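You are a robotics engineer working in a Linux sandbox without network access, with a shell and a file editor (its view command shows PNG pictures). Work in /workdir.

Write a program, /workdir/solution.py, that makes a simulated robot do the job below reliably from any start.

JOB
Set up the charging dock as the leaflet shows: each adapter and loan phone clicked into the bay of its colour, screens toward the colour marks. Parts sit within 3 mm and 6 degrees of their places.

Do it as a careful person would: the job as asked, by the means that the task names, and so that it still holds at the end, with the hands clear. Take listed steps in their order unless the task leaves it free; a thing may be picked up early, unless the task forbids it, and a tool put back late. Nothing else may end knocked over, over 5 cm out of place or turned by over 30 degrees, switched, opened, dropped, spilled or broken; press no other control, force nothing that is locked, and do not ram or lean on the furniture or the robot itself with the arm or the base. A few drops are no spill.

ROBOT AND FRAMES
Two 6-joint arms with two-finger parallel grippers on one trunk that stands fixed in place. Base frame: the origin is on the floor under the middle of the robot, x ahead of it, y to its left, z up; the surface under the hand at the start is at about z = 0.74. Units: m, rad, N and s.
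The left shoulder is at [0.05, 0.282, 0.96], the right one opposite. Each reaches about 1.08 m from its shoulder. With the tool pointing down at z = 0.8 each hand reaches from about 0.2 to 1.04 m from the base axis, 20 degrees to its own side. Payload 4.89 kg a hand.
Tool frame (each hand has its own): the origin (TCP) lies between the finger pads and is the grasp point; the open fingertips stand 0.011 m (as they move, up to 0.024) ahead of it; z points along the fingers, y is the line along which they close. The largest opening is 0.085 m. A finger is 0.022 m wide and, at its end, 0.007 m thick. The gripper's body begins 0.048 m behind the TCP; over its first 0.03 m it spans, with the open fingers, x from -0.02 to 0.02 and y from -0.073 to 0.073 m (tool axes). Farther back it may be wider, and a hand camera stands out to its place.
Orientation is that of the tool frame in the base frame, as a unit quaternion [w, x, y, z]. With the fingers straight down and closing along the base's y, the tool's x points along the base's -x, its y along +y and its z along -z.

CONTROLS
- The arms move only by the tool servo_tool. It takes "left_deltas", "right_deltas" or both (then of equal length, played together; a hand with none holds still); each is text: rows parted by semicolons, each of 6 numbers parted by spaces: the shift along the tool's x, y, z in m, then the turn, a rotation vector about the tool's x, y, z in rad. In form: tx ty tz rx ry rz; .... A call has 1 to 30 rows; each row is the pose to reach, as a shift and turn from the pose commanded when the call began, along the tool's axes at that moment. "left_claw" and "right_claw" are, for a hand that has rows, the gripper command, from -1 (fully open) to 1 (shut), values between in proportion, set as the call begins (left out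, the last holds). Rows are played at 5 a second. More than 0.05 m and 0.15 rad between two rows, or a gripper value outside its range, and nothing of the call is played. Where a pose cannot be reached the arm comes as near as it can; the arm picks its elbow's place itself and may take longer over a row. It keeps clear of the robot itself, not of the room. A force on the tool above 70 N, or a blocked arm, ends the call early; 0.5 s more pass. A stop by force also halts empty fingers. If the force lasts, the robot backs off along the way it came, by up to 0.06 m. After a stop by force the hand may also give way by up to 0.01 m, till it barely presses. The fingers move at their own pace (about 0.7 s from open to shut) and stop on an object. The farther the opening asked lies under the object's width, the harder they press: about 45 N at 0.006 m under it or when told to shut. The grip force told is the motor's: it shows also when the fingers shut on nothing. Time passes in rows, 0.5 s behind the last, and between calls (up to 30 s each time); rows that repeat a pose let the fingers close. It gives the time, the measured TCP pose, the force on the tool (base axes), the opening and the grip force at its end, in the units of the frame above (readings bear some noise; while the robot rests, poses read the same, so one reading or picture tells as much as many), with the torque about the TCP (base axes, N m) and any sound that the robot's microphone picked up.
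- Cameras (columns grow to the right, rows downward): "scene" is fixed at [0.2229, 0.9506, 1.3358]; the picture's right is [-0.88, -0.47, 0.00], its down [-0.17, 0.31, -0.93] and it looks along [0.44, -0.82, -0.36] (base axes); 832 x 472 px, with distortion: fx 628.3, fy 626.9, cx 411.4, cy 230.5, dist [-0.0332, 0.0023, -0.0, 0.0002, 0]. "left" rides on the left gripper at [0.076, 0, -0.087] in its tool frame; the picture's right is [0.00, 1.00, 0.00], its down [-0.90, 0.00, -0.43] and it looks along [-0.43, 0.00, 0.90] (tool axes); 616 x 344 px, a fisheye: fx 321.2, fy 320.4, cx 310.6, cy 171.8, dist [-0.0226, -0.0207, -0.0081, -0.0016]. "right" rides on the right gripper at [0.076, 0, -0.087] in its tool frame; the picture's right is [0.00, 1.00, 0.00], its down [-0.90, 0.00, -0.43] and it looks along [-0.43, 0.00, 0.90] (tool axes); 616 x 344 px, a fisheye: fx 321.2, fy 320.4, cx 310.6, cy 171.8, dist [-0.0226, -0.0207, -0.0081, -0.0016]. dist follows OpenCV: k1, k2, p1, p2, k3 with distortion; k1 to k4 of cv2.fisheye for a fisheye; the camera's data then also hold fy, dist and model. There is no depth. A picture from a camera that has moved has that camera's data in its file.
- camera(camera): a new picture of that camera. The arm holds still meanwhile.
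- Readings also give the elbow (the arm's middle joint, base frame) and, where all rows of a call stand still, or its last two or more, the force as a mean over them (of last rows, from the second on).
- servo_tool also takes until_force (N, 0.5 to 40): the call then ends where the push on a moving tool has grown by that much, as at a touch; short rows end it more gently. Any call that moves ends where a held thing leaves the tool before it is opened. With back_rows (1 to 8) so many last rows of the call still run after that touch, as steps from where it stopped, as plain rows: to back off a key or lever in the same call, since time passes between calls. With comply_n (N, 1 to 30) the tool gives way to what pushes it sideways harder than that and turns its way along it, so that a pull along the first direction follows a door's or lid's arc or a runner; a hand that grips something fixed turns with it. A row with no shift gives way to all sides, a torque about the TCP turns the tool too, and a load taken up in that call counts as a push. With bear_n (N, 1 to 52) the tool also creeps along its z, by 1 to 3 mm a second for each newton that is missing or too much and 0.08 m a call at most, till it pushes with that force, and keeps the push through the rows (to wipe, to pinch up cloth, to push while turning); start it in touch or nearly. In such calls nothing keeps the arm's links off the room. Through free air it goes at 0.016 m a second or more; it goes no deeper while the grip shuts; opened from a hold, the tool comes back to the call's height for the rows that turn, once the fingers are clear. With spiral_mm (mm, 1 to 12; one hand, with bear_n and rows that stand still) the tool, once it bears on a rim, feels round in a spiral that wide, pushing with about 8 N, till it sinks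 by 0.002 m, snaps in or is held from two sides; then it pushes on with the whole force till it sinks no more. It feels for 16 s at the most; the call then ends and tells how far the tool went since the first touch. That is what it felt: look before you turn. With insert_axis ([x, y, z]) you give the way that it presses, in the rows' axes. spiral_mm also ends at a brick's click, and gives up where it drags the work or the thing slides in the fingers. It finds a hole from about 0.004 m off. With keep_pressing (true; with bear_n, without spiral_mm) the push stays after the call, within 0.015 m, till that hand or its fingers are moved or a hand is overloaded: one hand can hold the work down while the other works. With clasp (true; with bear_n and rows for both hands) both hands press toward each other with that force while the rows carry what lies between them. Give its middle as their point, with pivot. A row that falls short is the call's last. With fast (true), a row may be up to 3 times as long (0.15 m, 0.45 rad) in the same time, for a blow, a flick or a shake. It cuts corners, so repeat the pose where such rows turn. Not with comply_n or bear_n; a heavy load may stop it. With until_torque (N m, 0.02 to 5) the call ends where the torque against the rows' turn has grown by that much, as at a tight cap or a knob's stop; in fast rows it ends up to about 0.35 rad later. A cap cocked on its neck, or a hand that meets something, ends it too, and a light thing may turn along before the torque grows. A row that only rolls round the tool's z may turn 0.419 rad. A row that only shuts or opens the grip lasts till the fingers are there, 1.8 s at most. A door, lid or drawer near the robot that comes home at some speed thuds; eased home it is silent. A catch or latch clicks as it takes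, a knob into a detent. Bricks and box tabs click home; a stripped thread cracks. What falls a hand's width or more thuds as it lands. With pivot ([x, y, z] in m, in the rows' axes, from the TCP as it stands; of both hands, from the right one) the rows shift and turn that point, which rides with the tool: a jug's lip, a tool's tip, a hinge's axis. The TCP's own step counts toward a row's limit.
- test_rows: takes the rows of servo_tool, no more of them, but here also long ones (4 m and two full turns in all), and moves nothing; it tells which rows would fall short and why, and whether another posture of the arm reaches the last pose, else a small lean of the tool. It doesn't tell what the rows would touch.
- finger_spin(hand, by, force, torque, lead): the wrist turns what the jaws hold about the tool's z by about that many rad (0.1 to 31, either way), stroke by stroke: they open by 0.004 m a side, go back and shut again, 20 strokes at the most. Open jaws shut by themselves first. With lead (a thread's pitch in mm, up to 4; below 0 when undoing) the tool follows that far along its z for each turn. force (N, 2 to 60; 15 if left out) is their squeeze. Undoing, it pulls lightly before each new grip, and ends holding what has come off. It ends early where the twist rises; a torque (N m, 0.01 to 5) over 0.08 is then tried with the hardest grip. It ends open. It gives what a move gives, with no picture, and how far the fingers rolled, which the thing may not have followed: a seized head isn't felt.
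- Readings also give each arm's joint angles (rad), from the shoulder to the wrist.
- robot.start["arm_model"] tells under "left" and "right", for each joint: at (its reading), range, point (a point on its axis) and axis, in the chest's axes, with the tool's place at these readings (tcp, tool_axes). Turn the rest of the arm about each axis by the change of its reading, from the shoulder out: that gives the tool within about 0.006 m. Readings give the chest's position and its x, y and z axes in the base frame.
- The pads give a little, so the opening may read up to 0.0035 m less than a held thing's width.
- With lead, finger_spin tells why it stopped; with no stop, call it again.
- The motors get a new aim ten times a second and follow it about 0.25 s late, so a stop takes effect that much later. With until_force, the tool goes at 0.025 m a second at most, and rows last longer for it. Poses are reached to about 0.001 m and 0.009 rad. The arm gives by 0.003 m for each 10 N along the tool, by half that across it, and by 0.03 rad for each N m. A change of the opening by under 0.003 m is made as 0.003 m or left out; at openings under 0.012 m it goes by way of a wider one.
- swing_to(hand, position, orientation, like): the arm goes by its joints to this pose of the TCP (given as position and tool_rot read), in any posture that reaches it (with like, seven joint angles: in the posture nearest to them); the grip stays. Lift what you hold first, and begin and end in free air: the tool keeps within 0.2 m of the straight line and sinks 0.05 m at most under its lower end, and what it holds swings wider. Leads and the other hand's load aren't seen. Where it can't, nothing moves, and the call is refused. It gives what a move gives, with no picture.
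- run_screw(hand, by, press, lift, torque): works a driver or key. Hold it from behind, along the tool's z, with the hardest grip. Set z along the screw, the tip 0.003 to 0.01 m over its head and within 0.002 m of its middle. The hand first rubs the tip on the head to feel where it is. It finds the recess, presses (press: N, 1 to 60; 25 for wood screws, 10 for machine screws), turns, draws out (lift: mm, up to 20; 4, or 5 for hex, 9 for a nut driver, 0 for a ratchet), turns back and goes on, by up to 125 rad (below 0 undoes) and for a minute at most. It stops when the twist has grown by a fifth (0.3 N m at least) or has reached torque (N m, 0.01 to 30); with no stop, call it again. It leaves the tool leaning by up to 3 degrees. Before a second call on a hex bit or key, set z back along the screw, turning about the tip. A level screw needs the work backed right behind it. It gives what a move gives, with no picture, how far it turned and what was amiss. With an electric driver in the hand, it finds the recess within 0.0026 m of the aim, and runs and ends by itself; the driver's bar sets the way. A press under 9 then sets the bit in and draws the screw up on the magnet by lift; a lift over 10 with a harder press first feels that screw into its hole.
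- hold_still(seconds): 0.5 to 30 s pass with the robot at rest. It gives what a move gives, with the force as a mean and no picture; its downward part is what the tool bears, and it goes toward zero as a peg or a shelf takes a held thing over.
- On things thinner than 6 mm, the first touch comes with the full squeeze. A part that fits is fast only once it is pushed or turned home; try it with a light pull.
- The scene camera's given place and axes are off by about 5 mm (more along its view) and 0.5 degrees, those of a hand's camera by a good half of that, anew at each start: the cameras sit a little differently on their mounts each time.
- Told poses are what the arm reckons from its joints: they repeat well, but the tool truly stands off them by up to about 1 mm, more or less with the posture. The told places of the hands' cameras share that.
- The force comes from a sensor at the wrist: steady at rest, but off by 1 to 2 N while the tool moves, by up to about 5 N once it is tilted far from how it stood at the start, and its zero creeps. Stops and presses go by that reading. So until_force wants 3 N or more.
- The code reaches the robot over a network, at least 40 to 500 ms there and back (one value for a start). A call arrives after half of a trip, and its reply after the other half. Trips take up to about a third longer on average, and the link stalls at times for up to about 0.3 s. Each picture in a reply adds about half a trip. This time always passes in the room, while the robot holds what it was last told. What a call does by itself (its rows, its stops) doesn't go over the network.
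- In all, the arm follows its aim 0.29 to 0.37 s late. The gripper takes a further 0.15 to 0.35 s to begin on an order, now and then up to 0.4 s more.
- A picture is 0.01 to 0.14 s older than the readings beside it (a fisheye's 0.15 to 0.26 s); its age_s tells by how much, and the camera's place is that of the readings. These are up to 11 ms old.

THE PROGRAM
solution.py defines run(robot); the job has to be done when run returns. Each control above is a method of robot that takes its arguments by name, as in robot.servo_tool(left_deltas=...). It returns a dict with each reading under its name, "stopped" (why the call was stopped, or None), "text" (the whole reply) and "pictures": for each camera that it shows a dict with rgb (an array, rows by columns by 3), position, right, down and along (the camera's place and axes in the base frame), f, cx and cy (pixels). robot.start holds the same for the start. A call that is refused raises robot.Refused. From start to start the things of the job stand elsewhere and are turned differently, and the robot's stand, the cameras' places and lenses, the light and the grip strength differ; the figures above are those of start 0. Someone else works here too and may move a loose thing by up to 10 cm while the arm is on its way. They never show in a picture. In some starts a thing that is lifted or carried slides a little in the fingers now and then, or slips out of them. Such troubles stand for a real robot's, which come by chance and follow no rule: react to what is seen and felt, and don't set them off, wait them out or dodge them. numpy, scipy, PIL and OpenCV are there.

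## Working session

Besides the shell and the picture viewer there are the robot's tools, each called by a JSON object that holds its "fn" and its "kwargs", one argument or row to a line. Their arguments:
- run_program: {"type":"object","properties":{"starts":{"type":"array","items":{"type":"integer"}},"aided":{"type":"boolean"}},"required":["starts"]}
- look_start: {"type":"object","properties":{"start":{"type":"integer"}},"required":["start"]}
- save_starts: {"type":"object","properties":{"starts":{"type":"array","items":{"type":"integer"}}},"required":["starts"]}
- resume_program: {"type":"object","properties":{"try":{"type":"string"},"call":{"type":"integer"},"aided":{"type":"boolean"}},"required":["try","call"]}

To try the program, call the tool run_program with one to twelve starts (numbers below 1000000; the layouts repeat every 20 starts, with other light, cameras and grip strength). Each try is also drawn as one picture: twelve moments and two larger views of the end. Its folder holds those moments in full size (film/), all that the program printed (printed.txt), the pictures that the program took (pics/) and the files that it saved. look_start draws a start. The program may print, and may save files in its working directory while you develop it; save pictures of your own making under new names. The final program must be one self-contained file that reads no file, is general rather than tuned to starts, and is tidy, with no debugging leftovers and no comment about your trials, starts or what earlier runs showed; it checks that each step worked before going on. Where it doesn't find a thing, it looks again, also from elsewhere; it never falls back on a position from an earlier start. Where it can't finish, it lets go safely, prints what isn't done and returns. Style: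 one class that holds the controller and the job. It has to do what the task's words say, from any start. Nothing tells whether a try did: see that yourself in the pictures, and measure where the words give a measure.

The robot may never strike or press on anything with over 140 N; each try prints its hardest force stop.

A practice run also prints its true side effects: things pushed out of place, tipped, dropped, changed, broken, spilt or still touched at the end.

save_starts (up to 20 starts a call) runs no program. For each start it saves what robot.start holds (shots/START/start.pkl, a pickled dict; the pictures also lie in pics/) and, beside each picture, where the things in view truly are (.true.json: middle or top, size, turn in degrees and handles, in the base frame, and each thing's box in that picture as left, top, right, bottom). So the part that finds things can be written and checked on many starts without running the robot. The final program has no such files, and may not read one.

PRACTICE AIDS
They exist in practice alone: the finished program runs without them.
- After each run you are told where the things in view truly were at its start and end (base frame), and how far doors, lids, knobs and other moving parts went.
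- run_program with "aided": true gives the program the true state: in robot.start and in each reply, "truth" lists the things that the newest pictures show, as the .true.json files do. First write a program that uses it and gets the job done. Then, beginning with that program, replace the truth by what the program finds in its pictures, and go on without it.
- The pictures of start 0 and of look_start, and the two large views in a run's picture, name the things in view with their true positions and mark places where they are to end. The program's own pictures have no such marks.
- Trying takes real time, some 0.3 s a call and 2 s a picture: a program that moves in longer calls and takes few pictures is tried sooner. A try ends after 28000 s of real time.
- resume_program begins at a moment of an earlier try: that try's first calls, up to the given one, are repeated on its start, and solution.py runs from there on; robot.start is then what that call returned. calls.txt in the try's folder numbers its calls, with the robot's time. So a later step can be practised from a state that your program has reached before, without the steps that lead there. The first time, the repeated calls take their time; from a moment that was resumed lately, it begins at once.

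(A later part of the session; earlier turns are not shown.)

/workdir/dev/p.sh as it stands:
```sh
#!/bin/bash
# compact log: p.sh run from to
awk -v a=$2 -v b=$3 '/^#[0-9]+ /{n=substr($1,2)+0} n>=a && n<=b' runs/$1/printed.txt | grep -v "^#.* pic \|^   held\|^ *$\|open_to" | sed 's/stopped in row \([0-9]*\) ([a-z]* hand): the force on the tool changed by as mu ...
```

```bash
cd /workdir && cat src/a_geom.py
```

```text
"""Set up the charging dock in the leaflet's order: adapters, back rests, loan phones.

Poses are 4x4 matrices in the base frame. A part's frame lies in the middle of its
foot, with x toward its back, y along its width and z up. The dock's frame lies on
its top, in the middle of the row of colour marks, with the same axes.
"""
from collections import Counter
from contextlib import suppress
from functools import cache
from itertools import product
from types import SimpleNamespace

import cv2
import numpy as np
from numpy.linalg import inv, norm
from scipy.optimize import least_squares
from scipy.spatial.transform import Rotation

MM = 0.001
DEG = np.pi / 180
SIDES = {"left": 1, "right": -1}
OTHER = {"left": "right", "right": "left"}
DOWN = np.diag([-1.0, 1.0, -1.0, 1.0])

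ARM_BASE = np.array([0.06, 0.42, 0.96])
UPPER_ARM, FOREARM, ARM_OFFSET, WRIST, HAND = 0.425, 0.392, 0.134, 0.1, 0.242
WIDEST = 0.085
LIFT = 0.045
RELEASE = 0.008
LEAST_BITE = 1.4
NUDGES = ((0, 0), (0.9, 0), (-0.9, 0), (1.7, 0), (0.4, 0), (-1.7, 0), (2.5, 0),
          (1.2, 0.8), (0, -0.8), (-2.5, 0), (3.4, 0), (0.6, 1.8), (0.6, -1.8))
MOST_MOVES, MOST_SETBACKS = 30, 5

BENCH_Z = 0.74
BENCH_HALF = 0.43
DOCK_HEIGHT = 0.014
BAY_PITCH = 0.088
HOLDER_FLOOR = 0.012
HOLDER_SLOTS = (-0.072, -0.024, 0.024, 0.072)
REST_LEAN = -0.9 * DEG
LEAFLET_LEAN = 30 * DEG
GOOD_FIT, FAIR_FIT = 0.5, 0.33

# How far a fit may shift a part (x, y, z in mm) and turn it (about x, y, z in degrees).
ANYHOW = (4, 4, 4, 8, 8, 8)
STANDING = (3, 3, 0.1, 0.05, 0.05, 6)
FIXED = (2, 2, 0.5, 0.1, 0.1, 0.3)
GRIPPED = (0.3, 0.3, 0.05, 0.15, 0.05, 0.3)
SUNK = (0.4, 0.5, 2, 0.2, 0.4, 0.4)
SWUNG = (0.7, 0.5, 0.5, 0.2, 3, 0.4)
LOOSE = (1.2, 1, 3, 0.3, 5, 0.5)
GUIDED = (0.5, 0.5, 2, 0.1, 0.3, 1)

# The mix of red, green and blue in which each colour stands out against black.
COLOURS = {"red": (1.2, 0.0, -0.2), "yellow": (0.8, 0.6, -0.2),
           "green": (0.0, 1.6, -0.5), "white": (1.0, 0.4, 0.0)}

# seat: the foot's place in its bay; entry: how far over the seat the guide begins;
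# hover: where, ahead of the seat and over it, the part is clear of all that stands in the bay;
# push: the force that sets it into the guide, short of the click.
KINDS = {
    "adapter": SimpleNamespace(size=np.array([10, 26, 17.3]) * MM, seat=(0.0255, 0.0),
                               entry=0.0093, hover=(0, 0.034), push=12, clicks=True),
    "back rest": SimpleNamespace(size=np.array([4, 48, 76]) * MM, seat=(0.038, 0.0),
                                 entry=0.0133, hover=(0, 0.040), push=8, clicks=False),
    "phone": SimpleNamespace(size=np.array([9, 58, 124]) * MM, seat=(0.0255, 0.0175),
                             entry=0.0065, hover=(-0.02, 0.025), push=7, clicks=True),
}


# ---------------------------------------------------------------- geometry

def pose(x=0.0, y=0.0, z=0.0, yaw=0.0, pitch=0.0, roll=0.0):
    result = np.eye(4)
    result[:3, :3] = Rotation.from_euler("ZYX", [yaw, pitch, roll]).as_matrix()
    result[:3, 3] = x, y, z
    return result


def from_vector(vector):
    """Poses from rows of shift and rotation vector."""
    rows = np.reshape(vector, (-1, 6))
    result = np.tile(np.eye(4), (len(rows), 1, 1))
    result[:, :3, :3] = Rotation.from_rotvec(rows[:, 3:]).as_matrix()
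    result[:, :3, 3] = rows[:, :3]
    return result.reshape(*np.shape(vector)[:-1], 4, 4)


def to_vector(frame):
    return np.r_[frame[:3, 3], Rotation.from_matrix(frame[:3, :3]).as_rotvec()]


def shifted(frame, x=0.0, y=0.0, z=0.0):
    result = frame.copy()
    result[:3, 3] += x, y, z
    return result


def upright(y, point):
    """A frame at a point, with this y and with its z as steep as that allows."""
    result, x = pose(*point), np.array([y[1], -y[0], 0]) / np.hypot(y[0], y[1])
    result[:3, :3] = np.c_[x, y, np.cross(x, y)]
    return result


def between_pads(tool):
    return upright(tool[:3, 1], (tool @ pose(z=0.012))[:3, 3])


def raised(tool, height):
    """A tool pose moved up, the way that the fingers slide off what is between them."""
    return shifted(tool, *between_pads(tool)[:3, 2] * height)


def tilt_of(tool):
    return np.arccos(np.clip(-tool[2, 2], -1, 1))


def apply(frame, points):
    return np.asarray(points) @ np.swapaxes(frame[..., :3, :3], -1, -2) + frame[..., None, :3, 3]


def apart(first, second):
    """Distance and angle between two poses."""
    vector = to_vector(inv(first) @ second)
    return norm(vector[:3]), norm(vector[3:])


def span(reach, step):
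    return np.arange(-round(reach / step), round(reach / step) + 1) * step


def offsets(x=(0,), y=(0,), z=(0,), roll=(0,), pitch=(0,), yaw=(0,)):
    return from_vector(list(product(x, y, z, roll, pitch, yaw)))


def box(frame, xs, ys, zs):
    """A box from its limits in mm, as the pose of its middle and its half sizes."""
    limits = np.array([xs, ys, zs], float) * MM
    middle = shifted(np.eye(4), *limits.mean(1))
    return frame @ middle, np.abs(limits[:, 1] - limits[:, 0]) / 2


def box_distance(boxes, points):
    """Distance of each point from the nearest box, below zero inside one."""
    frames, halves = map(np.array, zip(*boxes))
    out = abs((points.reshape(-1, 3) - frames[:, None, :3, 3]) @ frames[:, :3, :3]) - halves[:, None]
    return (norm(np.maximum(out, 0), axis=-1) + np.minimum(out.max(-1), 0)).min(0).reshape(points.shape[:-1])


def boxes_near(boxes, points, reach):
    """The boxes within a reach of the points, or else the nearest one."""
    distances = [box_distance([piece], points).min() for piece in boxes]
    return [piece for piece, distance in zip(boxes, distances) if distance <= max(reach, min(distances))]


def box_points(frame, half, counts):
    return apply(frame, np.stack(np.meshgrid(*map(np.linspace, -half, half, counts)), -1).reshape(-1, 3))


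def first_hit(boxes, eye, ways, grow):
    """How many times its length each way from the eye goes before it meets a box."""
    result = np.full(len(ways), np.inf)
    for frame, half in boxes:
        start = (eye - frame[:3, 3]) @ frame[:3, :3]
        way = frame[:3, :3].T @ ways.T + 1e-12
        low, high = (-half - grow - start)[:, None] / way, (half + grow - start)[:, None] / way
        enter, leave = np.minimum(low, high).max(0), np.maximum(low, high).min(0)
        result = np.where((enter < leave) & (leave > 0), np.minimum(result, enter), result)
    return result


# ---------------------------------------------------------------- arms

def mirrored(hand, frames):
    """The right arm is the mirror image of the left one."""
    flip = np.diag([1.0, SIDES[hand], 1.0, 1.0])
    return flip @ frames @ flip


def posture(hand, tool):
    """Swing, shoulder, elbow and the wrist's pitch, roll and turn for a tool pose."""
    tool = mirrored(hand, tool)
    x, y, z = tool[:3, 3] - HAND * tool[:3, 2] - ARM_BASE
    out = np.sqrt(max(x * x + y * y - ARM_OFFSET ** 2, 0))
    swing = np.arctan2(y, x) + np.arctan2(ARM_OFFSET, out)
    pitch, roll, turn = Rotation.from_matrix((pose(yaw=-swing) @ tool @ DOWN)[:3, :3]).as_euler("YXZ")
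    out, z = out - WRIST * np.cos(pitch), z + WRIST * np.sin(pitch)
    elbow = np.arccos(np.clip((out * out + z * z - UPPER_ARM ** 2 - FOREARM ** 2) / (2 * UPPER_ARM * FOREARM), -1, 1))
    shoulder = np.arctan2(out, z) - np.arctan2(FOREARM * np.sin(elbow), UPPER_ARM + FOREARM * np.cos(elbow))
    return np.array([swing, shoulder, elbow, pitch, roll, turn])


def in_reach(angles, margin=0.0):
    _, _, elbow, pitch, roll, turn = abs(angles)
    return 0.22 + 3 * margin < elbow < 2.5 - margin and turn < 3.05 - margin / 2 and max(pitch, roll) < 1.3 - margin


def home(hand):
    return pose(0.42, 0.38 * SIDES[hand], 1.06) @ DOWN


@cache
def parked(hand):
    return box(home(hand), (-55, 160), (-80, 80), (-320, 25))


def arm_shape(hand, postures):
    """For each posture, the tool's pose and points along the middle of the forearm and the wrist."""
    swing, shoulder, elbow, pitch, roll, turn = postures.T
    upright = np.array([0.0, 0.0, 1.0])
    outward = np.stack([np.cos(swing), np.sin(swing), 0 * swing], -1)

    def link(length, angle):
        return length * (np.sin(angle)[:, None] * outward + np.cos(angle)[:, None] * upright)

    joints = np.cumsum([ARM_BASE + link(UPPER_ARM, shoulder), link(FOREARM, shoulder + elbow),
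                        ARM_OFFSET * np.cross(outward, upright), link(WRIST, pitch + 90 * DEG)], 0)
    turns = Rotation.from_euler("z", swing[:, None]) * Rotation.from_euler("YXZ", postures[:, 3:])
    tools = from_vector(np.c_[joints[-1], turns.as_rotvec()]) @ DOWN @ pose(z=HAND)
    joints = [*joints, joints[-1] + 0.06 * tools[:, :3, 2]]
    points = np.concatenate([np.linspace(a, b, 5, axis=1)[:, 1:] for a, b in zip(joints, joints[1:])], 1)
    return mirrored(hand, tools), points * (1, SIDES[hand], 1)


def stride(first, second):
    """About how far the hand's parts move between two poses."""
    distance, angle = apart(first, second)
    return max(distance, 0.3 * angle)


def sweep(hand, first, last, step):
    """Evenly spaced postures from one to another, the tool moving by a step at the most."""
    tools = arm_shape(hand, np.linspace(first, last, 6))[0]
    count = int(5 * max(map(stride, tools, tools[1:])) / step) + 1
    return np.linspace(first, last, count + 1)[1:]


def ways_out(hand, tool, target):
    """Lists of postures that lead away from a tool pose; the higher and the farther back they go, the more they cost."""
    start, shoulder = posture(hand, tool), np.eye(6)[1]
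    aside = tool[:2, 1] * np.sign(tool[:3, 1] @ (target - tool)[:3, 3])
    steps = [(0, 0, 0.08), (0, 0, 0.04), (0, 0, 0.115), (-0.035, 0, 0.01), (*(0.11 * aside), 0.01)]
    ways = [[start, posture(hand, shifted(tool, *step))] for step in steps]
    ways = [stops for stops in [*ways, [*ways[0], ways[0][1] - 0.2 * shoulder]] if in_reach(stops[1])]
    for stops in [[start], *ways, *[[start, start - rise * shoulder] for rise in (0.06, 0.12, 0.2, 0.32, 0.5)]]:
        x, _, z = (arm_shape(hand, stops[-1][None])[0][0] - tool)[:3, 3]
        yield stops, 0.03 * len(stops) + z + max(0, -x)


def clearance(hand, postures, spheres, boxes):
    """For each posture, how far the arm and the spheres on its tool stay from the boxes and the parked hand."""
    boxes = [*boxes, parked(OTHER[hand])]
    tools, arm = arm_shape(hand, postures)
    points = np.concatenate([apply(tools, spheres[:, :3]), arm], 1)
    return (box_distance(boxes, points) - np.r_[spheres[:, 3], np.full(arm.shape[1], 0.055)]).min(1)


def access(hand, tool, gap, boxes):
    """The cost of coming down to a tool pose; infinite where the hand can't."""
    if tilt_of(tool) > 62 * DEG or abs(tool[2, 1]) > 0.75 or tool[2, 0] < -0.75:
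        return np.inf
    postures = np.array([posture(hand, tool), posture(hand, raised(tool, LIFT))])
    if not all(in_reach(angles, 0.03) for angles in postures):
        return np.inf
    room = clearance(hand, np.linspace(*postures, 4), hand_spheres(gap), boxes)
    if room.min() < 0.001 or room[-1] < 0.007:
        return np.inf
    return (max(0, 0.004 - room.min()) / 0.002 + 3 * max(0, 0.6 - postures[:, 2].min())
            + 0.1 * abs(postures[0, 5]) + tilt_of(tool) / (30 * DEG) + 0.5 - SIDES[hand] * tool[1, 3])


def line(start, goal, step):
    count = max(1, int(np.ceil(stride(start, goal) / step)))
    return start @ from_vector(np.outer(np.arange(1, count + 1) / count, to_vector(inv(start) @ goal)))


def eye_pose(target, distance, yaw=0, pitch=25):
    """The tool's pose at which its camera looks at a point, so many degrees off the vertical."""
    sight = pose(*target, yaw * DEG, -pitch * DEG)
    return sight @ pose(z=distance, pitch=25.4 * DEG) @ DOWN @ pose(-0.076, 0, 0.087)


# ---------------------------------------------------------------- shapes

def part_boxes(kind, frame):
    depth, width, height = KINDS[kind].size / MM
    boxes = [box(frame, (-depth / 2, depth / 2), (-width / 2, width / 2), (0, height))]
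    if kind == "adapter":
        boxes.append(box(frame, (-1.3, 1.3), (-4.2, 4.2), (height, 24)))
    if kind == "back rest":
        boxes.append(box(frame, (-7, -2), (-18, 18), (34, 66)))
    return boxes


def part_points(kind, frame):
    return np.vstack([box_points(*piece, counts) for piece, counts in zip(part_boxes(kind, frame), ((2, 4, 7), (2, 2, 2)))])


def middle_of(kind, frame):
    return part_boxes(kind, frame)[0][0][:3, 3]


def misfit(kind, first, second):
    """How far a part's points lie apart between two poses."""
    return norm(part_points(kind, first) - part_points(kind, second), axis=1)


def set_on(kind, attitude, x, y, z):
    """The pose of a part in this attitude that rests on the level z with its middle over x, y."""
    middle = middle_of(kind, attitude)
    return shifted(attitude, x - middle[0], y - middle[1], z - part_points(kind, attitude)[:, 2].min())


def holder_boxes(frame):
    return [box(frame, (-95, 95), (-41, 41), (-12, 0))] + [
        box(frame @ pose(x), (-11, 11), (-34, 34), (0, 22)) for x in HOLDER_SLOTS]


def dock_boxes(dock):
    boxes = [box(dock, (-15, 69), (-186, 186), (-14, 0))]
    for y in (np.arange(4) - 1.5) * BAY_PITCH / MM:
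        boxes += [box(dock, (18.2, 32.8), (y - 15.3, y + 15.3), (0, 9)),
                  box(dock, (33.4, 42.6), (y - 26.6, y + 26.6), (0, 13))]
    return boxes


def leaflet_boxes(frame):
    return [box(frame @ pose(pitch=LEAFLET_LEAN), (-2, 20), (-214, 214), (0, 310)),
            box(frame, (0, 180), (-214, 214), (0, 6)), box(frame, (90, 180), (-214, 214), (0, 160))]


def room_boxes(dock):
    """The wall and the two neighbouring work places with their cards."""
    return [box(dock, (285, 400), (-1000, 1000), (-14, 1000)),
            box(dock, (-360, 400), (400, 1000), (-60, -17)),
            box(dock, (-360, 400), (-1000, -400), (-60, -17)),
            box(dock, (-360, 400), (470, 1000), (-14, 40)),
            box(dock, (-142, 20), (-1000, -440), (-14, 100)),
            box(dock, (10, 400), (-1000, -450), (-14, 400)),
            box(dock, (30, 400), (530, 1000), (-14, 300))]


def tip_length(gap):
    """How far the fingertips stand ahead of the TCP at this opening."""
    return 0.011 + 0.94 * (np.sqrt(0.05715 ** 2 - (gap / 2 - 0.0049) ** 2) - 0.043)


def finger_boxes(tool, gap):
    half, tip = gap / 2 / MM, tip_length(gap) / MM
    boxes = [box(tool, (-21, 21), (-80, 80), (-100, -46))]
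    for side in (1, -1):
        boxes += [box(tool, (-12, 12), (side * (half + 0.8), side * (half + 15)), (tip - 40, tip + 1)),
                  box(tool, (-21, 21), (side * (half - 2), side * (half + 38)), (-50, tip - 35))]
    return boxes


@cache
def hand_spheres(gap):
    """Rows of x, y, z and radius that cover the gripper and its camera, in the tool frame."""
    half, tip = gap / 2 / MM, tip_length(gap) / MM
    rows = [(0, 0, -105, 46), (0, 0, -135, 46), (0, 0, -170, 48), (82, 0, -100, 28), (55, 0, -112, 16)]
    for side in (1, -1):
        rows += [(x, side * (half + y), tip, 0) for x in (-11, -5.5, 0, 5.5, 11) for y in (0.5, 7)]
        rows += [(x, side * (half + 7), tip - z, 6.5) for x in (-5, 5) for z in (10, 18, 26, 34)]
        rows += [(x, side * (half + 9), tip - 46, 10) for x in (-11, 11)]
        rows += [(0, side * y, z, 13) for y, z in np.linspace((half + 23, tip - 48), (61, -80), 5)]
        rows.append((0, side * 28, -70, 24))
    return np.array(rows) * MM


def twins(kind, frame):
    """The poses in which a part looks the same: an adapter has no front."""
    return [frame, frame @ pose(yaw=np.pi)] if kind == "adapter" else [frame]


def end_over_end(kind):
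    return pose(z=KINDS[kind].size[2], roll=np.pi)


def squared(grasp, planned):
    """A grasp after the shutting fingers have centred and squared the part."""
    change = to_vector(planned @ inv(grasp))
    axis = planned[:3, 1]
    return inv(from_vector(np.r_[change[:3] - axis * (axis @ change[:3]), axis * (axis @ change[3:])])) @ planned


def bites(piece, axis, tips):
    """For poses of the fingertips, how many mm a box reaches in from the pads' rims; none if it meets the palm."""
    frame, half = piece
    counts = np.where(np.eye(3)[axis], 1, np.ceil(6 * np.sqrt(2 * half / MM))).astype(int)
    side = apply(inv(tips), box_points(frame, half, counts)) / MM
    across, along = abs(side[..., 0]), -side[..., 2]
    return np.minimum(11 - across, along).max(-1) * ~((across < 20) & (along > 38)).any(-1)


def grip(kind, yaw, tilt, x, z, cost):
    """A way to hold a part, with the middle of the fingertips at x, z (mm) in its frame turned by yaw."""
    axis = 0 if yaw % 180 else 1
    width, tips = KINDS[kind].size[axis], pose(yaw=yaw * DEG) @ pose(x * MM, 0, z * MM, pitch=-tilt * DEG) @ DOWN
    return SimpleNamespace(grasp=tips @ pose(z=-tip_length(width)), width=width, cost=cost,
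                           bite=bites(part_boxes(kind, pose())[0], axis, tips))


@cache
def firm_grips(kind):
    """Deep grips across the width of an upright part, with the camera before its front."""
    if kind == "adapter":
        return [grip(kind, yaw, *row) for yaw in (0, 180) for row in ((0, -6.5, 5.5, 0), (15, -1, 8.5, 1), (30, 2, 11, 1))]
    top = KINDS[kind].size[2] / MM
    return [grip(kind, 0, tilt, 11 * np.sin(tilt * DEG), top - 16 - 11 * np.cos(tilt * DEG), 0)
            for tilt in range(0, 61, 10)]


@cache
def other_grips(kind):
    """Grips from all sides, some with only a corner of the pads, so that the fingers stay off what the part lies on."""
    depth, width, height = KINDS[kind].size / MM
    grips = []
    for yaw, tilt in product(range(0, 360, 90), range(-165, 181, 15)):
        sin, cos = np.sin(tilt * DEG), np.cos(tilt * DEG)
        half = (width if yaw % 180 else depth) / 2
        deep = min(half, 18 - half) - 11 * abs(cos)
        xs = [np.sign(sin) * (deep + over) for over in (-1.2, 3.5, 9)] if tilt % 180 else (0, 8, -8)
        zs = [z + 11 * abs(sin) for z in (1.3, 4, 10)] if kind == "adapter" else (0.3 * height, 0.65 * height, height - 24)
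        for x, z in product(xs, (height / 2, *zs)):
            way = grip(kind, yaw, tilt, x, z, 2 + abs(z - height / 2) / 30)
            if way.bite > LEAST_BITE:
                way.cost += 12 / way.bite
                grips.append(way)
    return grips


def tight_grips(kind, frame, boxes):
    """For each axis of a part as it lies and each lean of the hand, the fullest grips that the things round it allow."""
    pieces, grips = part_boxes(kind, frame), []
    near = boxes_near(boxes, part_points(kind, frame), 0.05)
    for piece, axis, sign, tilt in product(pieces[:1 + (kind == "adapter")], range(3), (1, -1), range(-60, 61, 15)):
        middle, half = piece
        width = 2 * half[axis]
        if abs(middle[2, axis]) > 0.75 or width > WIDEST - 0.006:
            continue
        level = upright(sign * middle[:3, axis], middle[:3, 3])
        x, _, z = abs(level[:3, :3].T @ middle[:3, :3]) @ half
        places = offsets(np.linspace(-x - 0.009, x + 0.009, 15), z=np.arange(max(-z, z - 0.03), z + 0.009, 0.0007))
        tips = level @ places @ pose(pitch=-tilt * DEG) @ DOWN
        tools, depths = tips @ pose(z=-tip_length(width)), bites(piece, axis, tips)
        costs = abs(places[:, 0, 3]) / 0.03 + 12 / np.maximum(depths, LEAST_BITE) + (width < 0.004)
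        spheres = np.vstack([hand_spheres(width), hand_spheres(width + 0.006)])
        spheres = spheres[spheres[:, 2] > -0.05]
        others = near + [other for other in pieces if other is not piece]
        free = np.flatnonzero(depths > LEAST_BITE)
        room = (box_distance(others, apply(tools[free], spheres[:, :3])) - spheres[:, 3]).min(1)
        costs[free] += np.maximum(0, 0.003 - room) / 0.002
        grips += [SimpleNamespace(grasp=inv(frame) @ tools[k], width=width, bite=depths[k], cost=costs[k])
                  for k in sorted(free[room > 0.0011], key=costs.item)[:3]]
    return grips


def touches(kind):
    """Ways to set the tips of the nearly shut fingers on a part's top."""
    return [SimpleNamespace(width=0.009, cost=0, grasp=pose(0, 0, KINDS[kind].size[2], yaw, -tilt * DEG) @ DOWN
                            @ pose(-0.011 * (tilt > 0), 0, -tip_length(0.015)))
            for tilt in (0, 15, 30) for yaw in (0, np.pi)]


@cache
def part_skin(kind):
    """Points strewn over a part's surface, and their outward normals."""
    faces = [(frame, half, sign * np.eye(3)[axis], half.prod() / half[axis])
             for frame, half in part_boxes(kind, np.eye(4))[:2 if kind == "adapter" else 1]
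             for axis, sign in product(range(3), (1, -1))]
    total, rows = sum(face[3] for face in faces), []
    for frame, half, normal, area in faces:
        spread = np.outer(np.arange(round(240 * area / total)) + len(rows), (0.8192, 0.671, 0.5497)) % 1 * 2 - 1
        rows += [np.r_[point, normal] for point in apply(frame, np.where(normal, normal, spread) * half)]
    return np.hsplit(np.array(rows), 2)


def edge(start, end, mix=(0, 0, 0), step=3.0):
    """Rows of point, direction and colour mix along an edge given in mm.

    With a mix, the picture must be brighter in it on the edge's left side.
    """
    start, end = np.array(start, float), np.array(end, float)
    length = norm(end - start)
    way = (end - start) / length
    along = np.linspace(1.8, length - 1.8, max(2, round(length / step)))
    return np.array([np.r_[(start + way * a) * MM, way, mix] for a in along])


def outline(corners, mix=(0, 0, 0), step=3.0):
    return np.vstack([edge(a, b, mix, step) for a, b in zip(corners, corners[1:] + corners[:1])])


def mark_edges(bays):
    return np.vstack([outline([(-8, y / MM - 27, 0), (8, y / MM - 27, 0), (8, y / MM + 27, 0),
                               (-8, y / MM + 27, 0)], COLOURS[colour], 4) for colour, y in bays.items()])


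@cache
def part_edges(kind, colour):
    if kind == "phone":
        case = -np.array(COLOURS[colour])
        return np.vstack([
            outline([(-4.5, 15, 96), (-4.5, -15, 96), (-4.5, -15, 108), (-4.5, 15, 108)], COLOURS["white"]),
            edge((-4.5, 20, 4), (-4.5, -20, 4), case), edge((-4.5, -26.5, 10), (-4.5, -26.5, 114), case, 5),
            edge((-4.5, -20, 120), (-4.5, 20, 120), case), edge((-4.5, 26.5, 114), (-4.5, 26.5, 10), case, 5),
            outline([(4.5, 4.4 * np.cos(a) - 16.5, 4.4 * np.sin(a) + 109.7) for a in np.arange(6) * 60 * DEG], case),
            outline([(4.5, -29, 0), (4.5, 29, 0), (4.5, 29, 124), (4.5, -29, 124)], step=6)])
    x, y, z = KINDS[kind].size / MM / (2, 2, 1) - ((0.18, 0.25, 0) if kind == "adapter" else (0, 0, 0))
    corners = [(-x, -y), (x, -y), (x, y), (-x, y)]
    step = 2 if kind == "adapter" else 4
    edges = [outline([(*c, level) for c in corners], step=step) for level in (0.25, z)]
    edges += [edge((*c, 0), (*c, z), step=2 * step) for c in corners]
    if kind == "adapter":
        edges.append(outline([(-1.1, -4.2, 24), (1.1, -4.2, 24), (1.1, 4.2, 24), (-1.1, 4.2, 24)], step=2))
        edges += [edge((0, side, 17), (0, side, 25), step=1) for side in (-4.2, 4.2)]
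    if kind == "back rest":
        dark = (-0.6, -0.6, -0.6)
        edges += [edge((-7, 18, 34), (-7, -18, 34), dark, 4), edge((-7, -18, 34), (-7, -18, 66), dark, 4),
                  edge((-2, -18, 73), (-2, 18, 73), step=4), edge((-7, 18, 66), (-7, 18, 34), dark, 4)]
    return np.vstack(edges)
```

```bash
cd /workdir && grep -n "stopped\|Stopped" runs/023_start106/printed.txt | grep -v "changed by as much" | cut -c1-260 | head -20; echo; grep -n "stopped\|Stopped" runs/023_start117/printed.txt | grep -v "changed by as much" | cut -c1-260 | head -20; cat dev/hook.py
```

```text
3452:#2638 pick l {'left_claw': 1.0} [0.7614, 0.1177, 0.7724] [-0.6, 0.6, 23.3] 0.0 stopped in row 1 (left hand): the force on the tool passed its limit at 70  ['stops so far: 1, the hardest at 70 N'] 

218:#186 travel r  [0.7073, -0.0687, 0.8084] [-0.1, 0.9, 1.1] 0.0 stopped in row 30 (right hand): the held thing left the tool; the commanded  TRUE [ 36.7 -69.5 -37.7] 90/16
1249:#1001 travel l  [0.6185, 0.1779, 0.9234] [0.5, -1.0, -0.9] 0.0205 stopped in row 6 (left hand): the held thing left the tool; the commanded p  TRUE [ 81.5  89.6 -55.1] 0/0
1769:#1455 travel r  [0.2615, -0.3175, 1.1503] [0.4, 0.0, 0.4] 0.0853 stopped in row 10 (right hand): the arm was blocked (arm near the robot's b ['stops so far: 1'] 
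1771:#1456 release r  [0.2627, -0.3222, 1.173] [0.4, -0.1, 0.4] 0.0853 stopped in row 4 (right hand): the arm was blocked (arm near the robot's bo ['stops so far: 2'] 
1772:#1457 travel r  [0.2628, -0.3221, 1.1733] [0.4, 0.0, 0.1] 0.0853 stopped in row 1 (right hand): the arm was blocked (arm near the robot's bo ["right hand out of reach, approached as far as the arm can: row 1 (row 1: the arm would meet the robot's body; sh
1775:#1459 travel r  [0.266, -0.3327, 1.2172] [0.5, 0.6, -0.3] 0.0853 stopped in row 2 (right hand): the arm was blocked (arm near the robot's bo ["right hand out of reach, approached as far as the arm can: row 1 (row 1: the arm would meet the robot's body; sh
2191:Stopped: the right hand was held up on its way.


# ================= development hooks (never part of the final file)
import pickle, time, traceback, zlib
np.set_printoptions(precision=2, suppress=True, linewidth=200)
LOG = []
DROPS = __DROPS__
def _v(T): return to_vector(T) * np.repeat([1000, 1 / DEG], 3)
def _centre(kind, frame): return apply(frame, [[-.0025 * (kind == 'back rest'), 0, {'a': .012, 'b': .038, 'p': .062}[kind[0]]]])[0]
def _tag(skip): return [f.name for f in traceback.extract_stack() if f.name not in ('g', '_tag', '<lambda>', '<genexpr>', 'look_at', 'look_round', '_follow') + skip]
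def _near(truth, kind, point):
    c = [x for x in truth or [] if x['name'].endswith(kind)]
    return min(c, key=lambda x: norm(x['centre'] - point), default=None)
def _err(truth, part):
    c = _centre(part.kind, part.frame); t = _near(truth, part.kind, c)
    return f"TRUE {((t['centre'] - c) * 1000).round(1)} {t['tilt']}/{np.arccos(np.clip(part.frame[2, 2], -1, 1)) / DEG:.0f}" if t else ''
class _Rob:
    def __init__(s, r): s.r = r; s.start = r.start; s.Refused = r.Refused; s.n = 0; s.job = None; s.truth = None
    def camera(s, camera):
        rep = s.r.camera(camera=camera); s.n += 1; j = s.job; s.truth = rep.get('truth')
        p = dict(rep['pictures'][camera]); p.pop('rgb')
        tag = _tag(('camera', 'look'))[-2:]
        LOG.append(dict(n=s.n, tag=tag, hand=camera, pic=p, tool=j.tool, gap=j.state[camera + '_finger_gap'], mount=j.mounts.get(camera, np.eye(4)), dock=j.dock, bays=j.bays,
                        holders=list(j.holders), leaflets=list(j.leaflets), parts=[dict(vars(q)) for q in j.parts],
                        held=[i for i, q in enumerate(j.parts) if q is j.held], grasp=j.grasp, truth=rep.get('truth'), tint=np.median(np.vstack([j.whites[camera], white_samples(rep['pictures'][camera])]), 0)))
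        print(f'#{s.n} pic {camera} {tag}')
        return rep
    def servo_tool(s, **k):
        rep = s.r.servo_tool(**k); s.n += 1; j = s.job; h = j.hand; err = ''
        extra = [l[:150] for l in rep['text'].split('\n') if not l.startswith(('left_', 'right_', 'chest', 'clock', 'left joints', 'right joints', 'stopped in'))]
        if j.held:
            j.state.update(rep); err = _err(rep.get('truth'), new_part(j.held.kind, None, j.tool @ inv(j.grasp)))
        print(f"#{s.n} {_tag(('servo', 'follow', 'move', 'servo_tool'))[-1]} {h[0]}", {a: b for a, b in k.items() if 'deltas' not in a and 'axis' not in a} or '', rep[h + '_position'], rep[h + '_force'], rep[h + '_finger_gap'], (rep['stopped'] or '')[:75], extra or '', err)
        return rep
_fit = fit_edges
def fit_edges(views, frame, *a, **k):
    r = _fit(views, frame, *a, **k); _fit.last = (getattr(_fit, 'last', [0, 0])[1], r[1]); return r
_stray = find_stray
def find_stray(views, part, spot, *a):
    r = _stray(views, part, spot, *a)
    if r is not None: match(views, part, r, a[0], GRIPPED)
    r = r; LOG[-1]['stray'] = (len(views), part.kind, part.colour, spot, r)
    t = _near([x for e in LOG[-len(views):] for x in e['truth'] or []], part.kind, spot)
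    print('   STRAY', name_of(part), 'views', len(views), 'spot', (apply(inv(LOG[-1]['dock']), [spot])[0] * 1000).round(), 'q %.2f' % _fit.last[1],
          t and (t['centre'], t['yaw'], t['tilt']), 'NONE' if r is None else f"x {r[:3, 0]} z {r[:3, 2]} " + _err([t] if t else [], new_part(part.kind, None, r)))
    return r
def _pre(name, pre, post):
    f = getattr(DockJob, name)
    def g(self, *a, **k):
        c = pre(self, *a, **k)
        r = f(self, *a, **k); post(self, c, r, *a, **k); return r
    setattr(DockJob, name, g)
_pre('see_part', lambda s, p, *a, **k: p.frame, lambda s, c, r, p, *a, **k: print('   see_part', name_of(p), _v(inv(c) @ p.frame).round(1), 'q %.2f' % _fit.last[1], _err(s.robot.truth, p)))
_pre('lose', lambda s, p, why: print('   LOSE', name_of(p), why, 'q %.2f' % _fit.last[1], _err(s.robot.truth, p)), None)
_pre('see_held', lambda s, *a, **k: s.held.frame, lambda s, c, r, *a, **k: print('   see_held', name_of(s.held), _v(inv(c) @ s.held.frame).round(1), np.array(_fit.last)))
_pre('check_pad', lambda s, v: print('   pad_shade %.2f' % pad_shade([v], s.held.frame, s.obstacles(s.held))), lambda *a: 0)
_pre('see_dock', lambda s, *a: 0, lambda s, c, r, *a: print('   see_dock', _v(inv(s.dock) @ r).round(1), '%.2f' % _fit.last[1]))
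_pre('calibrate', lambda s, v: 0, lambda s, c, r, v: print('   mount', _v(s.mounts[s.hand]), _v(s.dock)))
_pre('has_changed', lambda s: 0, lambda s, c, r: r and print('CHANGED'))
_pre('take_stock', lambda s, v: 0, lambda s, c, r, v: print('   stock', len(s.holders), len(s.leaflets), 'missing', [name_of(p) for p in s.missing()]))
def _planned(s, c, r, p):
    if not r: return print('== NOPLAN', name_of(p), '%.1fs' % (time.process_time() - c))
    h, goal = r
    print('== PLAN', name_of(p), h.hand, 'w %.0f gap %.0f bite %.1f cost %.2f tilts %.0f %.0f' % (h.width / MM, h.gap / MM, h.bite, h.cost, tilt_of(p.frame @ h.grasp) / DEG, tilt_of(goal @ h.grasp) / DEG),
          '' if s.bay_of(new_part(p.kind, p.colour, goal)) else f'VIA {_v(inv(s.dock) @ goal).round()}', '%.1fs' % (time.process_time() - c))
_pre('plan_rescue', lambda s, *a: time.process_time(), _planned)
_pre('plan', lambda s, *a: time.process_time(), _planned)
_travel = DockJob.travel
def travel(self, *goals):
    p = self.held
    if p and self.robot.drops.get(p.kind) and not hasattr(p, 'tried') and abs(self.origin[2, 2]) > .99 and self.grasp[2, 2] < -.7 and not self.in_dock(self.origin):
        p.tried = True
        if self.robot.drops[p.kind].pop(0):
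            legs = next(filter(None, map(self.route, goals))); path = np.vstack(legs); k = int(self.robot.rng.uniform(.15, .9) * len(path))
            if k: self.follow(list(path[:k]))
            print('DROP', name_of(p), (inv(self.dock) @ p.frame)[:3, 3] * 1000)
            self.held = None
            self.follow(list(path[k:k + 4]), claw=max(-1, 1 - 2 * (self.gap + .02) / WIDEST))
            self.servo(np.zeros((3, 6)))
            self.lose(p, 'slipped out of the fingers')
    _travel(self, *goals)
DockJob.travel = travel
def run(robot):
    t0 = time.time(); r = _Rob(robot); j = DockJob(r); r.job = j
    r.rng = np.random.default_rng(zlib.crc32(b''.join(np.asarray(p['rgb']).tobytes() for p in robot.start.get('pictures', {}).values())))
    r.drops = {k: list(r.rng.permutation(4) < n) for k, n in DROPS.items()}
    if robot.start['clock'] > 1:
        import base64
        e = min(pickle.loads(base64.b64decode(__STATES__)), key=lambda e: norm(e['tool'][:3, 3] - j.state[e['hand'] + '_position']))
        e.pop('tool'); e['parts'] = [SimpleNamespace(**p) for p in e['parts']]; vars(j).update(e); r.drops = {}
    try:
        j.run()
    except Exception:
        print(traceback.format_exc())
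    pickle.dump(LOG, open('log.pkl', 'wb'))
    print(' ' * 2500 + '\n' + 'END', j.state['clock'], 'wall %.0f cpu %.0f' % (time.time() - t0, time.process_time()), {k: j.empty_bays(k) for k in KINDS if j.empty_bays(k)})
```

```bash
cd /workdir && dev/p.sh 023_start117 985 1006; echo ...; dev/p.sh 023_start117 1446 1462; ls runs/023_start117 | head
```

```text
#985 release r  [0.8244, 0.0812, 0.8772] [0.2, 0.6, -0.9] 0.0568   
#986 travel r  [0.8292, 0.0815, 0.8753] [0.0, 0.8, -0.9] 0.0568   
   see_part back rest [-0.   0.3 -0.   0.  -0.   0.5] q 0.79 TRUE [ 1.1  0.1 -0.1] 1/1
#988 travel r  [0.6714, -0.0903, 1.0527] [0.5, 0.1, -1.1] 0.0568   
== PLAN green phone left w 58 gap 70 bite 11.0 cost 0.59 tilts 10 10  0.3s
#990 travel r  [0.4209, -0.3798, 1.0611] [0.5, 0.2, -0.7] 0.0568   
#992 travel l  [0.6527, 0.28, 0.9134] [0.3, -0.5, -0.8] 0.07   
   see_part green phone [-0.6  1.4 -0.  -0.   0.  -0.7] q 0.84 TRUE [ 1.7  0.6 -0.4] 0/0
#994 pick l  [0.653, 0.2816, 0.9036] [0.1, -1.3, -0.7] 0.07   
#995 pick l {'uf': 5} [0.6532, 0.2822, 0.8685] [0.2, -0.8, -0.4] 0.07   
   see_part green phone [ 0.4  0.2 -0.  -0.  -0.   0.6] q 0.76 TRUE [ 1.3  0.5 -0.3] 0/0
#997 pick l  [0.6532, 0.2823, 0.8684] [-0.1, -0.8, -0.5] 0.07   
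#998 pick l {'left_claw': 1.0} [0.6532, 0.2824, 0.8686] [0.2, -0.9, -0.6] 0.058   
#999 pick l {'uf': 15} [0.6537, 0.2817, 0.9134] [0.3, -0.8, -2.2] 0.058   TRUE [ 0.8 -0.  -0.1] 0/0
   see_held green phone [-0.6 -0.3 -0.   0.1  0.   0. ] [0.82 0.83]
#1001 travel l  [0.6185, 0.1779, 0.9234] [0.5, -1.0, -0.9] 0.0205 stopped in row 6 (left hand): the held thing left the tool; the commanded p  TRUE [ 81.5  89.6 -55.1] 0/0
   LOSE green phone slipped out of the fingers q 0.83 TRUE [ 36.5 103.6 -10.1] 0/0
Setback: the green phone slipped out of the fingers.
#1003 release l  [0.6184, 0.1777, 0.9681] [0.4, -0.8, -1.2] 0.0288   
#1004 travel l  [0.6557, 0.2901, 1.051] [0.1, -1.3, -0.4] 0.0288   
...
#1446 travel r  [0.5944, -0.4823, 0.9622] [0.1, -0.6, -0.2] 0.0853   
#1448 travel r  [0.5723, -0.5742, 0.9332] [0.5, 0.5, -0.4] 0.0853   
#1450 travel r  [0.5163, -0.5982, 0.8844] [0.9, -0.1, -0.1] 0.0853   
#1452 travel r  [0.2988, -0.465, 1.0301] [0.3, 0.2, 0.9] 0.0853  ["right hand out of reach, approached as far as the arm can: row 14 (row 14: the arm would meet the robot's body; short by 0.02 m and 0
Setback: the right hand was held up on its way.
#1453 release r  [0.2992, -0.464, 1.0757] [0.3, 1.2, -0.1] 0.0853   
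#1454 travel r  [0.3308, -0.3039, 1.0143] [0.1, 0.3, 0.3] 0.0853   
#1455 travel r  [0.2615, -0.3175, 1.1503] [0.4, 0.0, 0.4] 0.0853 stopped in row 10 (right hand): the arm was blocked (arm near the robot's b ['stops so far: 1'] 
Setback: the right hand was held up on its way.
#1456 release r  [0.2627, -0.3222, 1.173] [0.4, -0.1, 0.4] 0.0853 stopped in row 4 (right hand): the arm was blocked (arm near the robot's bo ['stops so far: 2'] 
#1457 travel r  [0.2628, -0.3221, 1.1733] [0.4, 0.0, 0.1] 0.0853 stopped in row 1 (right hand): the arm was blocked (arm near the robot's bo ["right hand out of reach, approached as far as the arm can
Setback: the right hand was held up on its way.
#1458 release r  [0.2658, -0.3326, 1.2173] [0.3, 0.5, -0.5] 0.0853  ['stops so far: 3'] 
#1459 travel r  [0.266, -0.3327, 1.2172] [0.5, 0.6, -0.3] 0.0853 stopped in row 2 (right hand): the arm was blocked (arm near the robot's bo ["right hand out of reach, approached as far as the arm can
Setback: the right hand was held up on its way.
#1460 release r  [0.2693, -0.343, 1.2608] [0.9, 0.2, -0.6] 0.0853  ['stops so far: 4'] 
#1461 travel r  [0.6861, -0.3599, 1.0511] [-0.1, -1.5, -0.1] 0.0853  ['stops so far: 4'] 
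calls.txt
film
film.png
log.pkl
pics
printed.txt
solution.py
```

```bash
cd /workdir && cat dev/lg.py; cat dev/t22.py; sed -n 293,305p src/c_job.py
```

```text
import sys,time,pickle,glob,os; sys.path.insert(0,'dev')
from final import *
np.set_printoptions(precision=2,suppress=True,linewidth=190)
def vec(T): return to_vector(T)*np.repeat([1000,1/DEG],3)
def load(run):
    L=pickle.load(open(f'runs/{run}/log.pkl','rb'))
    F=sorted([f for f in glob.glob(f'runs/{run}/pics/*.png') if '/000_' not in f],key=lambda f:int(os.path.basename(f).split('_')[0]))
    assert 0<=len(F)-len(L)<=3,(len(F),len(L)); F=F[len(F)-len(L):]
    for e,f in zip(L,F): e['file']=f
    if 'tint' not in L[0]:
        T={h:np.median(np.vstack([white_samples({'rgb':cv2.imread(e['file'])[...,::-1]}) for e in [e for e in L if e['hand']==h][:8]]),0) for h in SIDES}
        for e in L: e['tint']=T[e['hand']]
    return L
def view(e,mount=None):
    p=dict(e['pic']); p['rgb']=cv2.imread(e['file'])[...,::-1]
    return make_view(p,e['tool'],e['gap'],e['mount'] if mount is None else mount,e['tint'])
def job(e):
    j=DockJob(SimpleNamespace(start={})); j.dock,j.bays,j.holders,j.leaflets=e['dock'],e['bays'],e['holders'],e['leaflets']
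    j.parts=[SimpleNamespace(**{'racked':p['kind']!='adapter',**p}) for p in e['parts']]; j.hand=h=e['hand']; j.mounts[h]=e['mount']
    j.held=j.parts[e['held'][0]] if e['held'] else None; j.grasp=e['grasp']
    j.state={h+'_position':e['tool'][:3,3],h+'_tool_rot':np.roll(Rotation.from_matrix(e['tool'][:3,:3]).as_quat(),1),h+'_finger_gap':e['gap']}
    return j
def crop(v,frame,edges,boxes,txt='',S=480,gain=1.3,zoom=1.25,gamma=1):
    P3=apply(frame,edges[:,:3]); P=project(v,P3); ok=in_sight(v,P3,boxes)
    c=(P.min(0)+P.max(0))/2; ext=max((P.max(0)-P.min(0)).max()*zoom,40); s=S/ext
    A=np.array([[-s,0,S/2+s*c[0]],[0,-s,S/2+s*c[1]]])
    im=cv2.warpAffine(np.clip((v.image[...,::-1]/255*gain)**gamma*255,0,255).astype(np.uint8),A,(S,S),flags=cv2.INTER_CUBIC)
    for p in P[ok]: cv2.circle(im,tuple(np.rint(A@np.r_[p,1]).astype(int)),1,(255,0,255),-1)
    cv2.putText(im,txt,(5,15),0,.5,(0,255,255),1)
    return im
def sheet(ims,cols,f='dev/a.png'):
    ims=list(ims)
    while len(ims)%cols: ims.append(ims[0]*0)
    cv2.imwrite(f,np.vstack([np.hstack(ims[i:i+cols]) for i in range(0,len(ims),cols)]))

def mounts_of(L): return {h:([e for e in L if e['hand']==h][-1]['mount']) for h in SIDES}
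def truth_of(es,name):
    out=[]
    for e in es:
        for x in e['truth'] or []:
            if x['name'].endswith(name) and all(norm(np.array(x['centre'])-o['centre'])>.004 for o in out): out.append(x)
    return out
def centre(kind,frame): return apply(frame,[[-.0025*(kind=='back rest'),0,{'a':.012,'b':.038,'p':.062}[kind[0]]]])[0]

def stray_case(run,n):
    L=load(run); i=[i for i,e in enumerate(L) if e['n']==n][0]; e=L[i]; k,kind,colour,spot,frame=e['stray']
    j=job(e); V=[view(x) for x in L[i-k+1:i+1]]
    for v in V: explain(v,j.scenery())
    return j,V,new_part(kind,colour,frame),spot,L[i-k+1:i+1]
from lg import *
def show(j,p,r,t):
    if not r: print('  NOPLAN',name_of(p),'%.1fs'%t); return
    h,g=r; G=inv(j.dock)@g; print('  ',name_of(p),h.hand,'w %.0f gap %.0f bite %.1f cost %.2f tilts %.0f %.0f'%(h.width/MM,h.gap/MM,h.bite,h.cost,tilt_of(p.frame@h.grasp)/DEG,tilt_of(g@h.grasp)/DEG),G[:3,3]*1000,G[:3,0],G[:3,2],'%.1fs'%t)
for run,n in zip(sys.argv[1::2],map(int,sys.argv[2::2])):
    j,V,p,spot,es=stray_case(run,n); print(run,n)
    if p.frame is None: p.frame=find_stray(V,p,spot,j.obstacles(),[])
    j.parts=[q for q in j.parts if q.bay or q.kind!=p.kind]+[p]
    t=time.time(); r=j.plan(p); show(j,p,r,time.time()-t)
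    print('  holds',len(j.holds(p,p.frame,firm_grips(p.kind)+other_grips(p.kind))))
    t=time.time(); r=j.plan_rescue(p); show(j,p,r,time.time()-t)
        """The bays that are ready for a part of this kind."""
        earlier = list(KINDS)[:list(KINDS).index(kind)]
        return [bay for bay in self.empty_bays(kind) if all(bay not in self.empty_bays(other) for other in earlier)]

    def seat(self, kind, bay):
        x, z = KINDS[kind].seat
        return self.dock @ pose(x, self.bays[bay], z)

    def seats(self, part):
        """The bays that a part may go to, with its poses there. A holder's front parts go to the farthest bays."""
        bays = sorted(self.open_bays(part.kind), reverse=part.racked,
                      key=lambda bay: apart(self.seat(part.kind, bay), part.frame)[0])
        return [(bay, frame) for bay in bays if part.colour in (bay, None)
```

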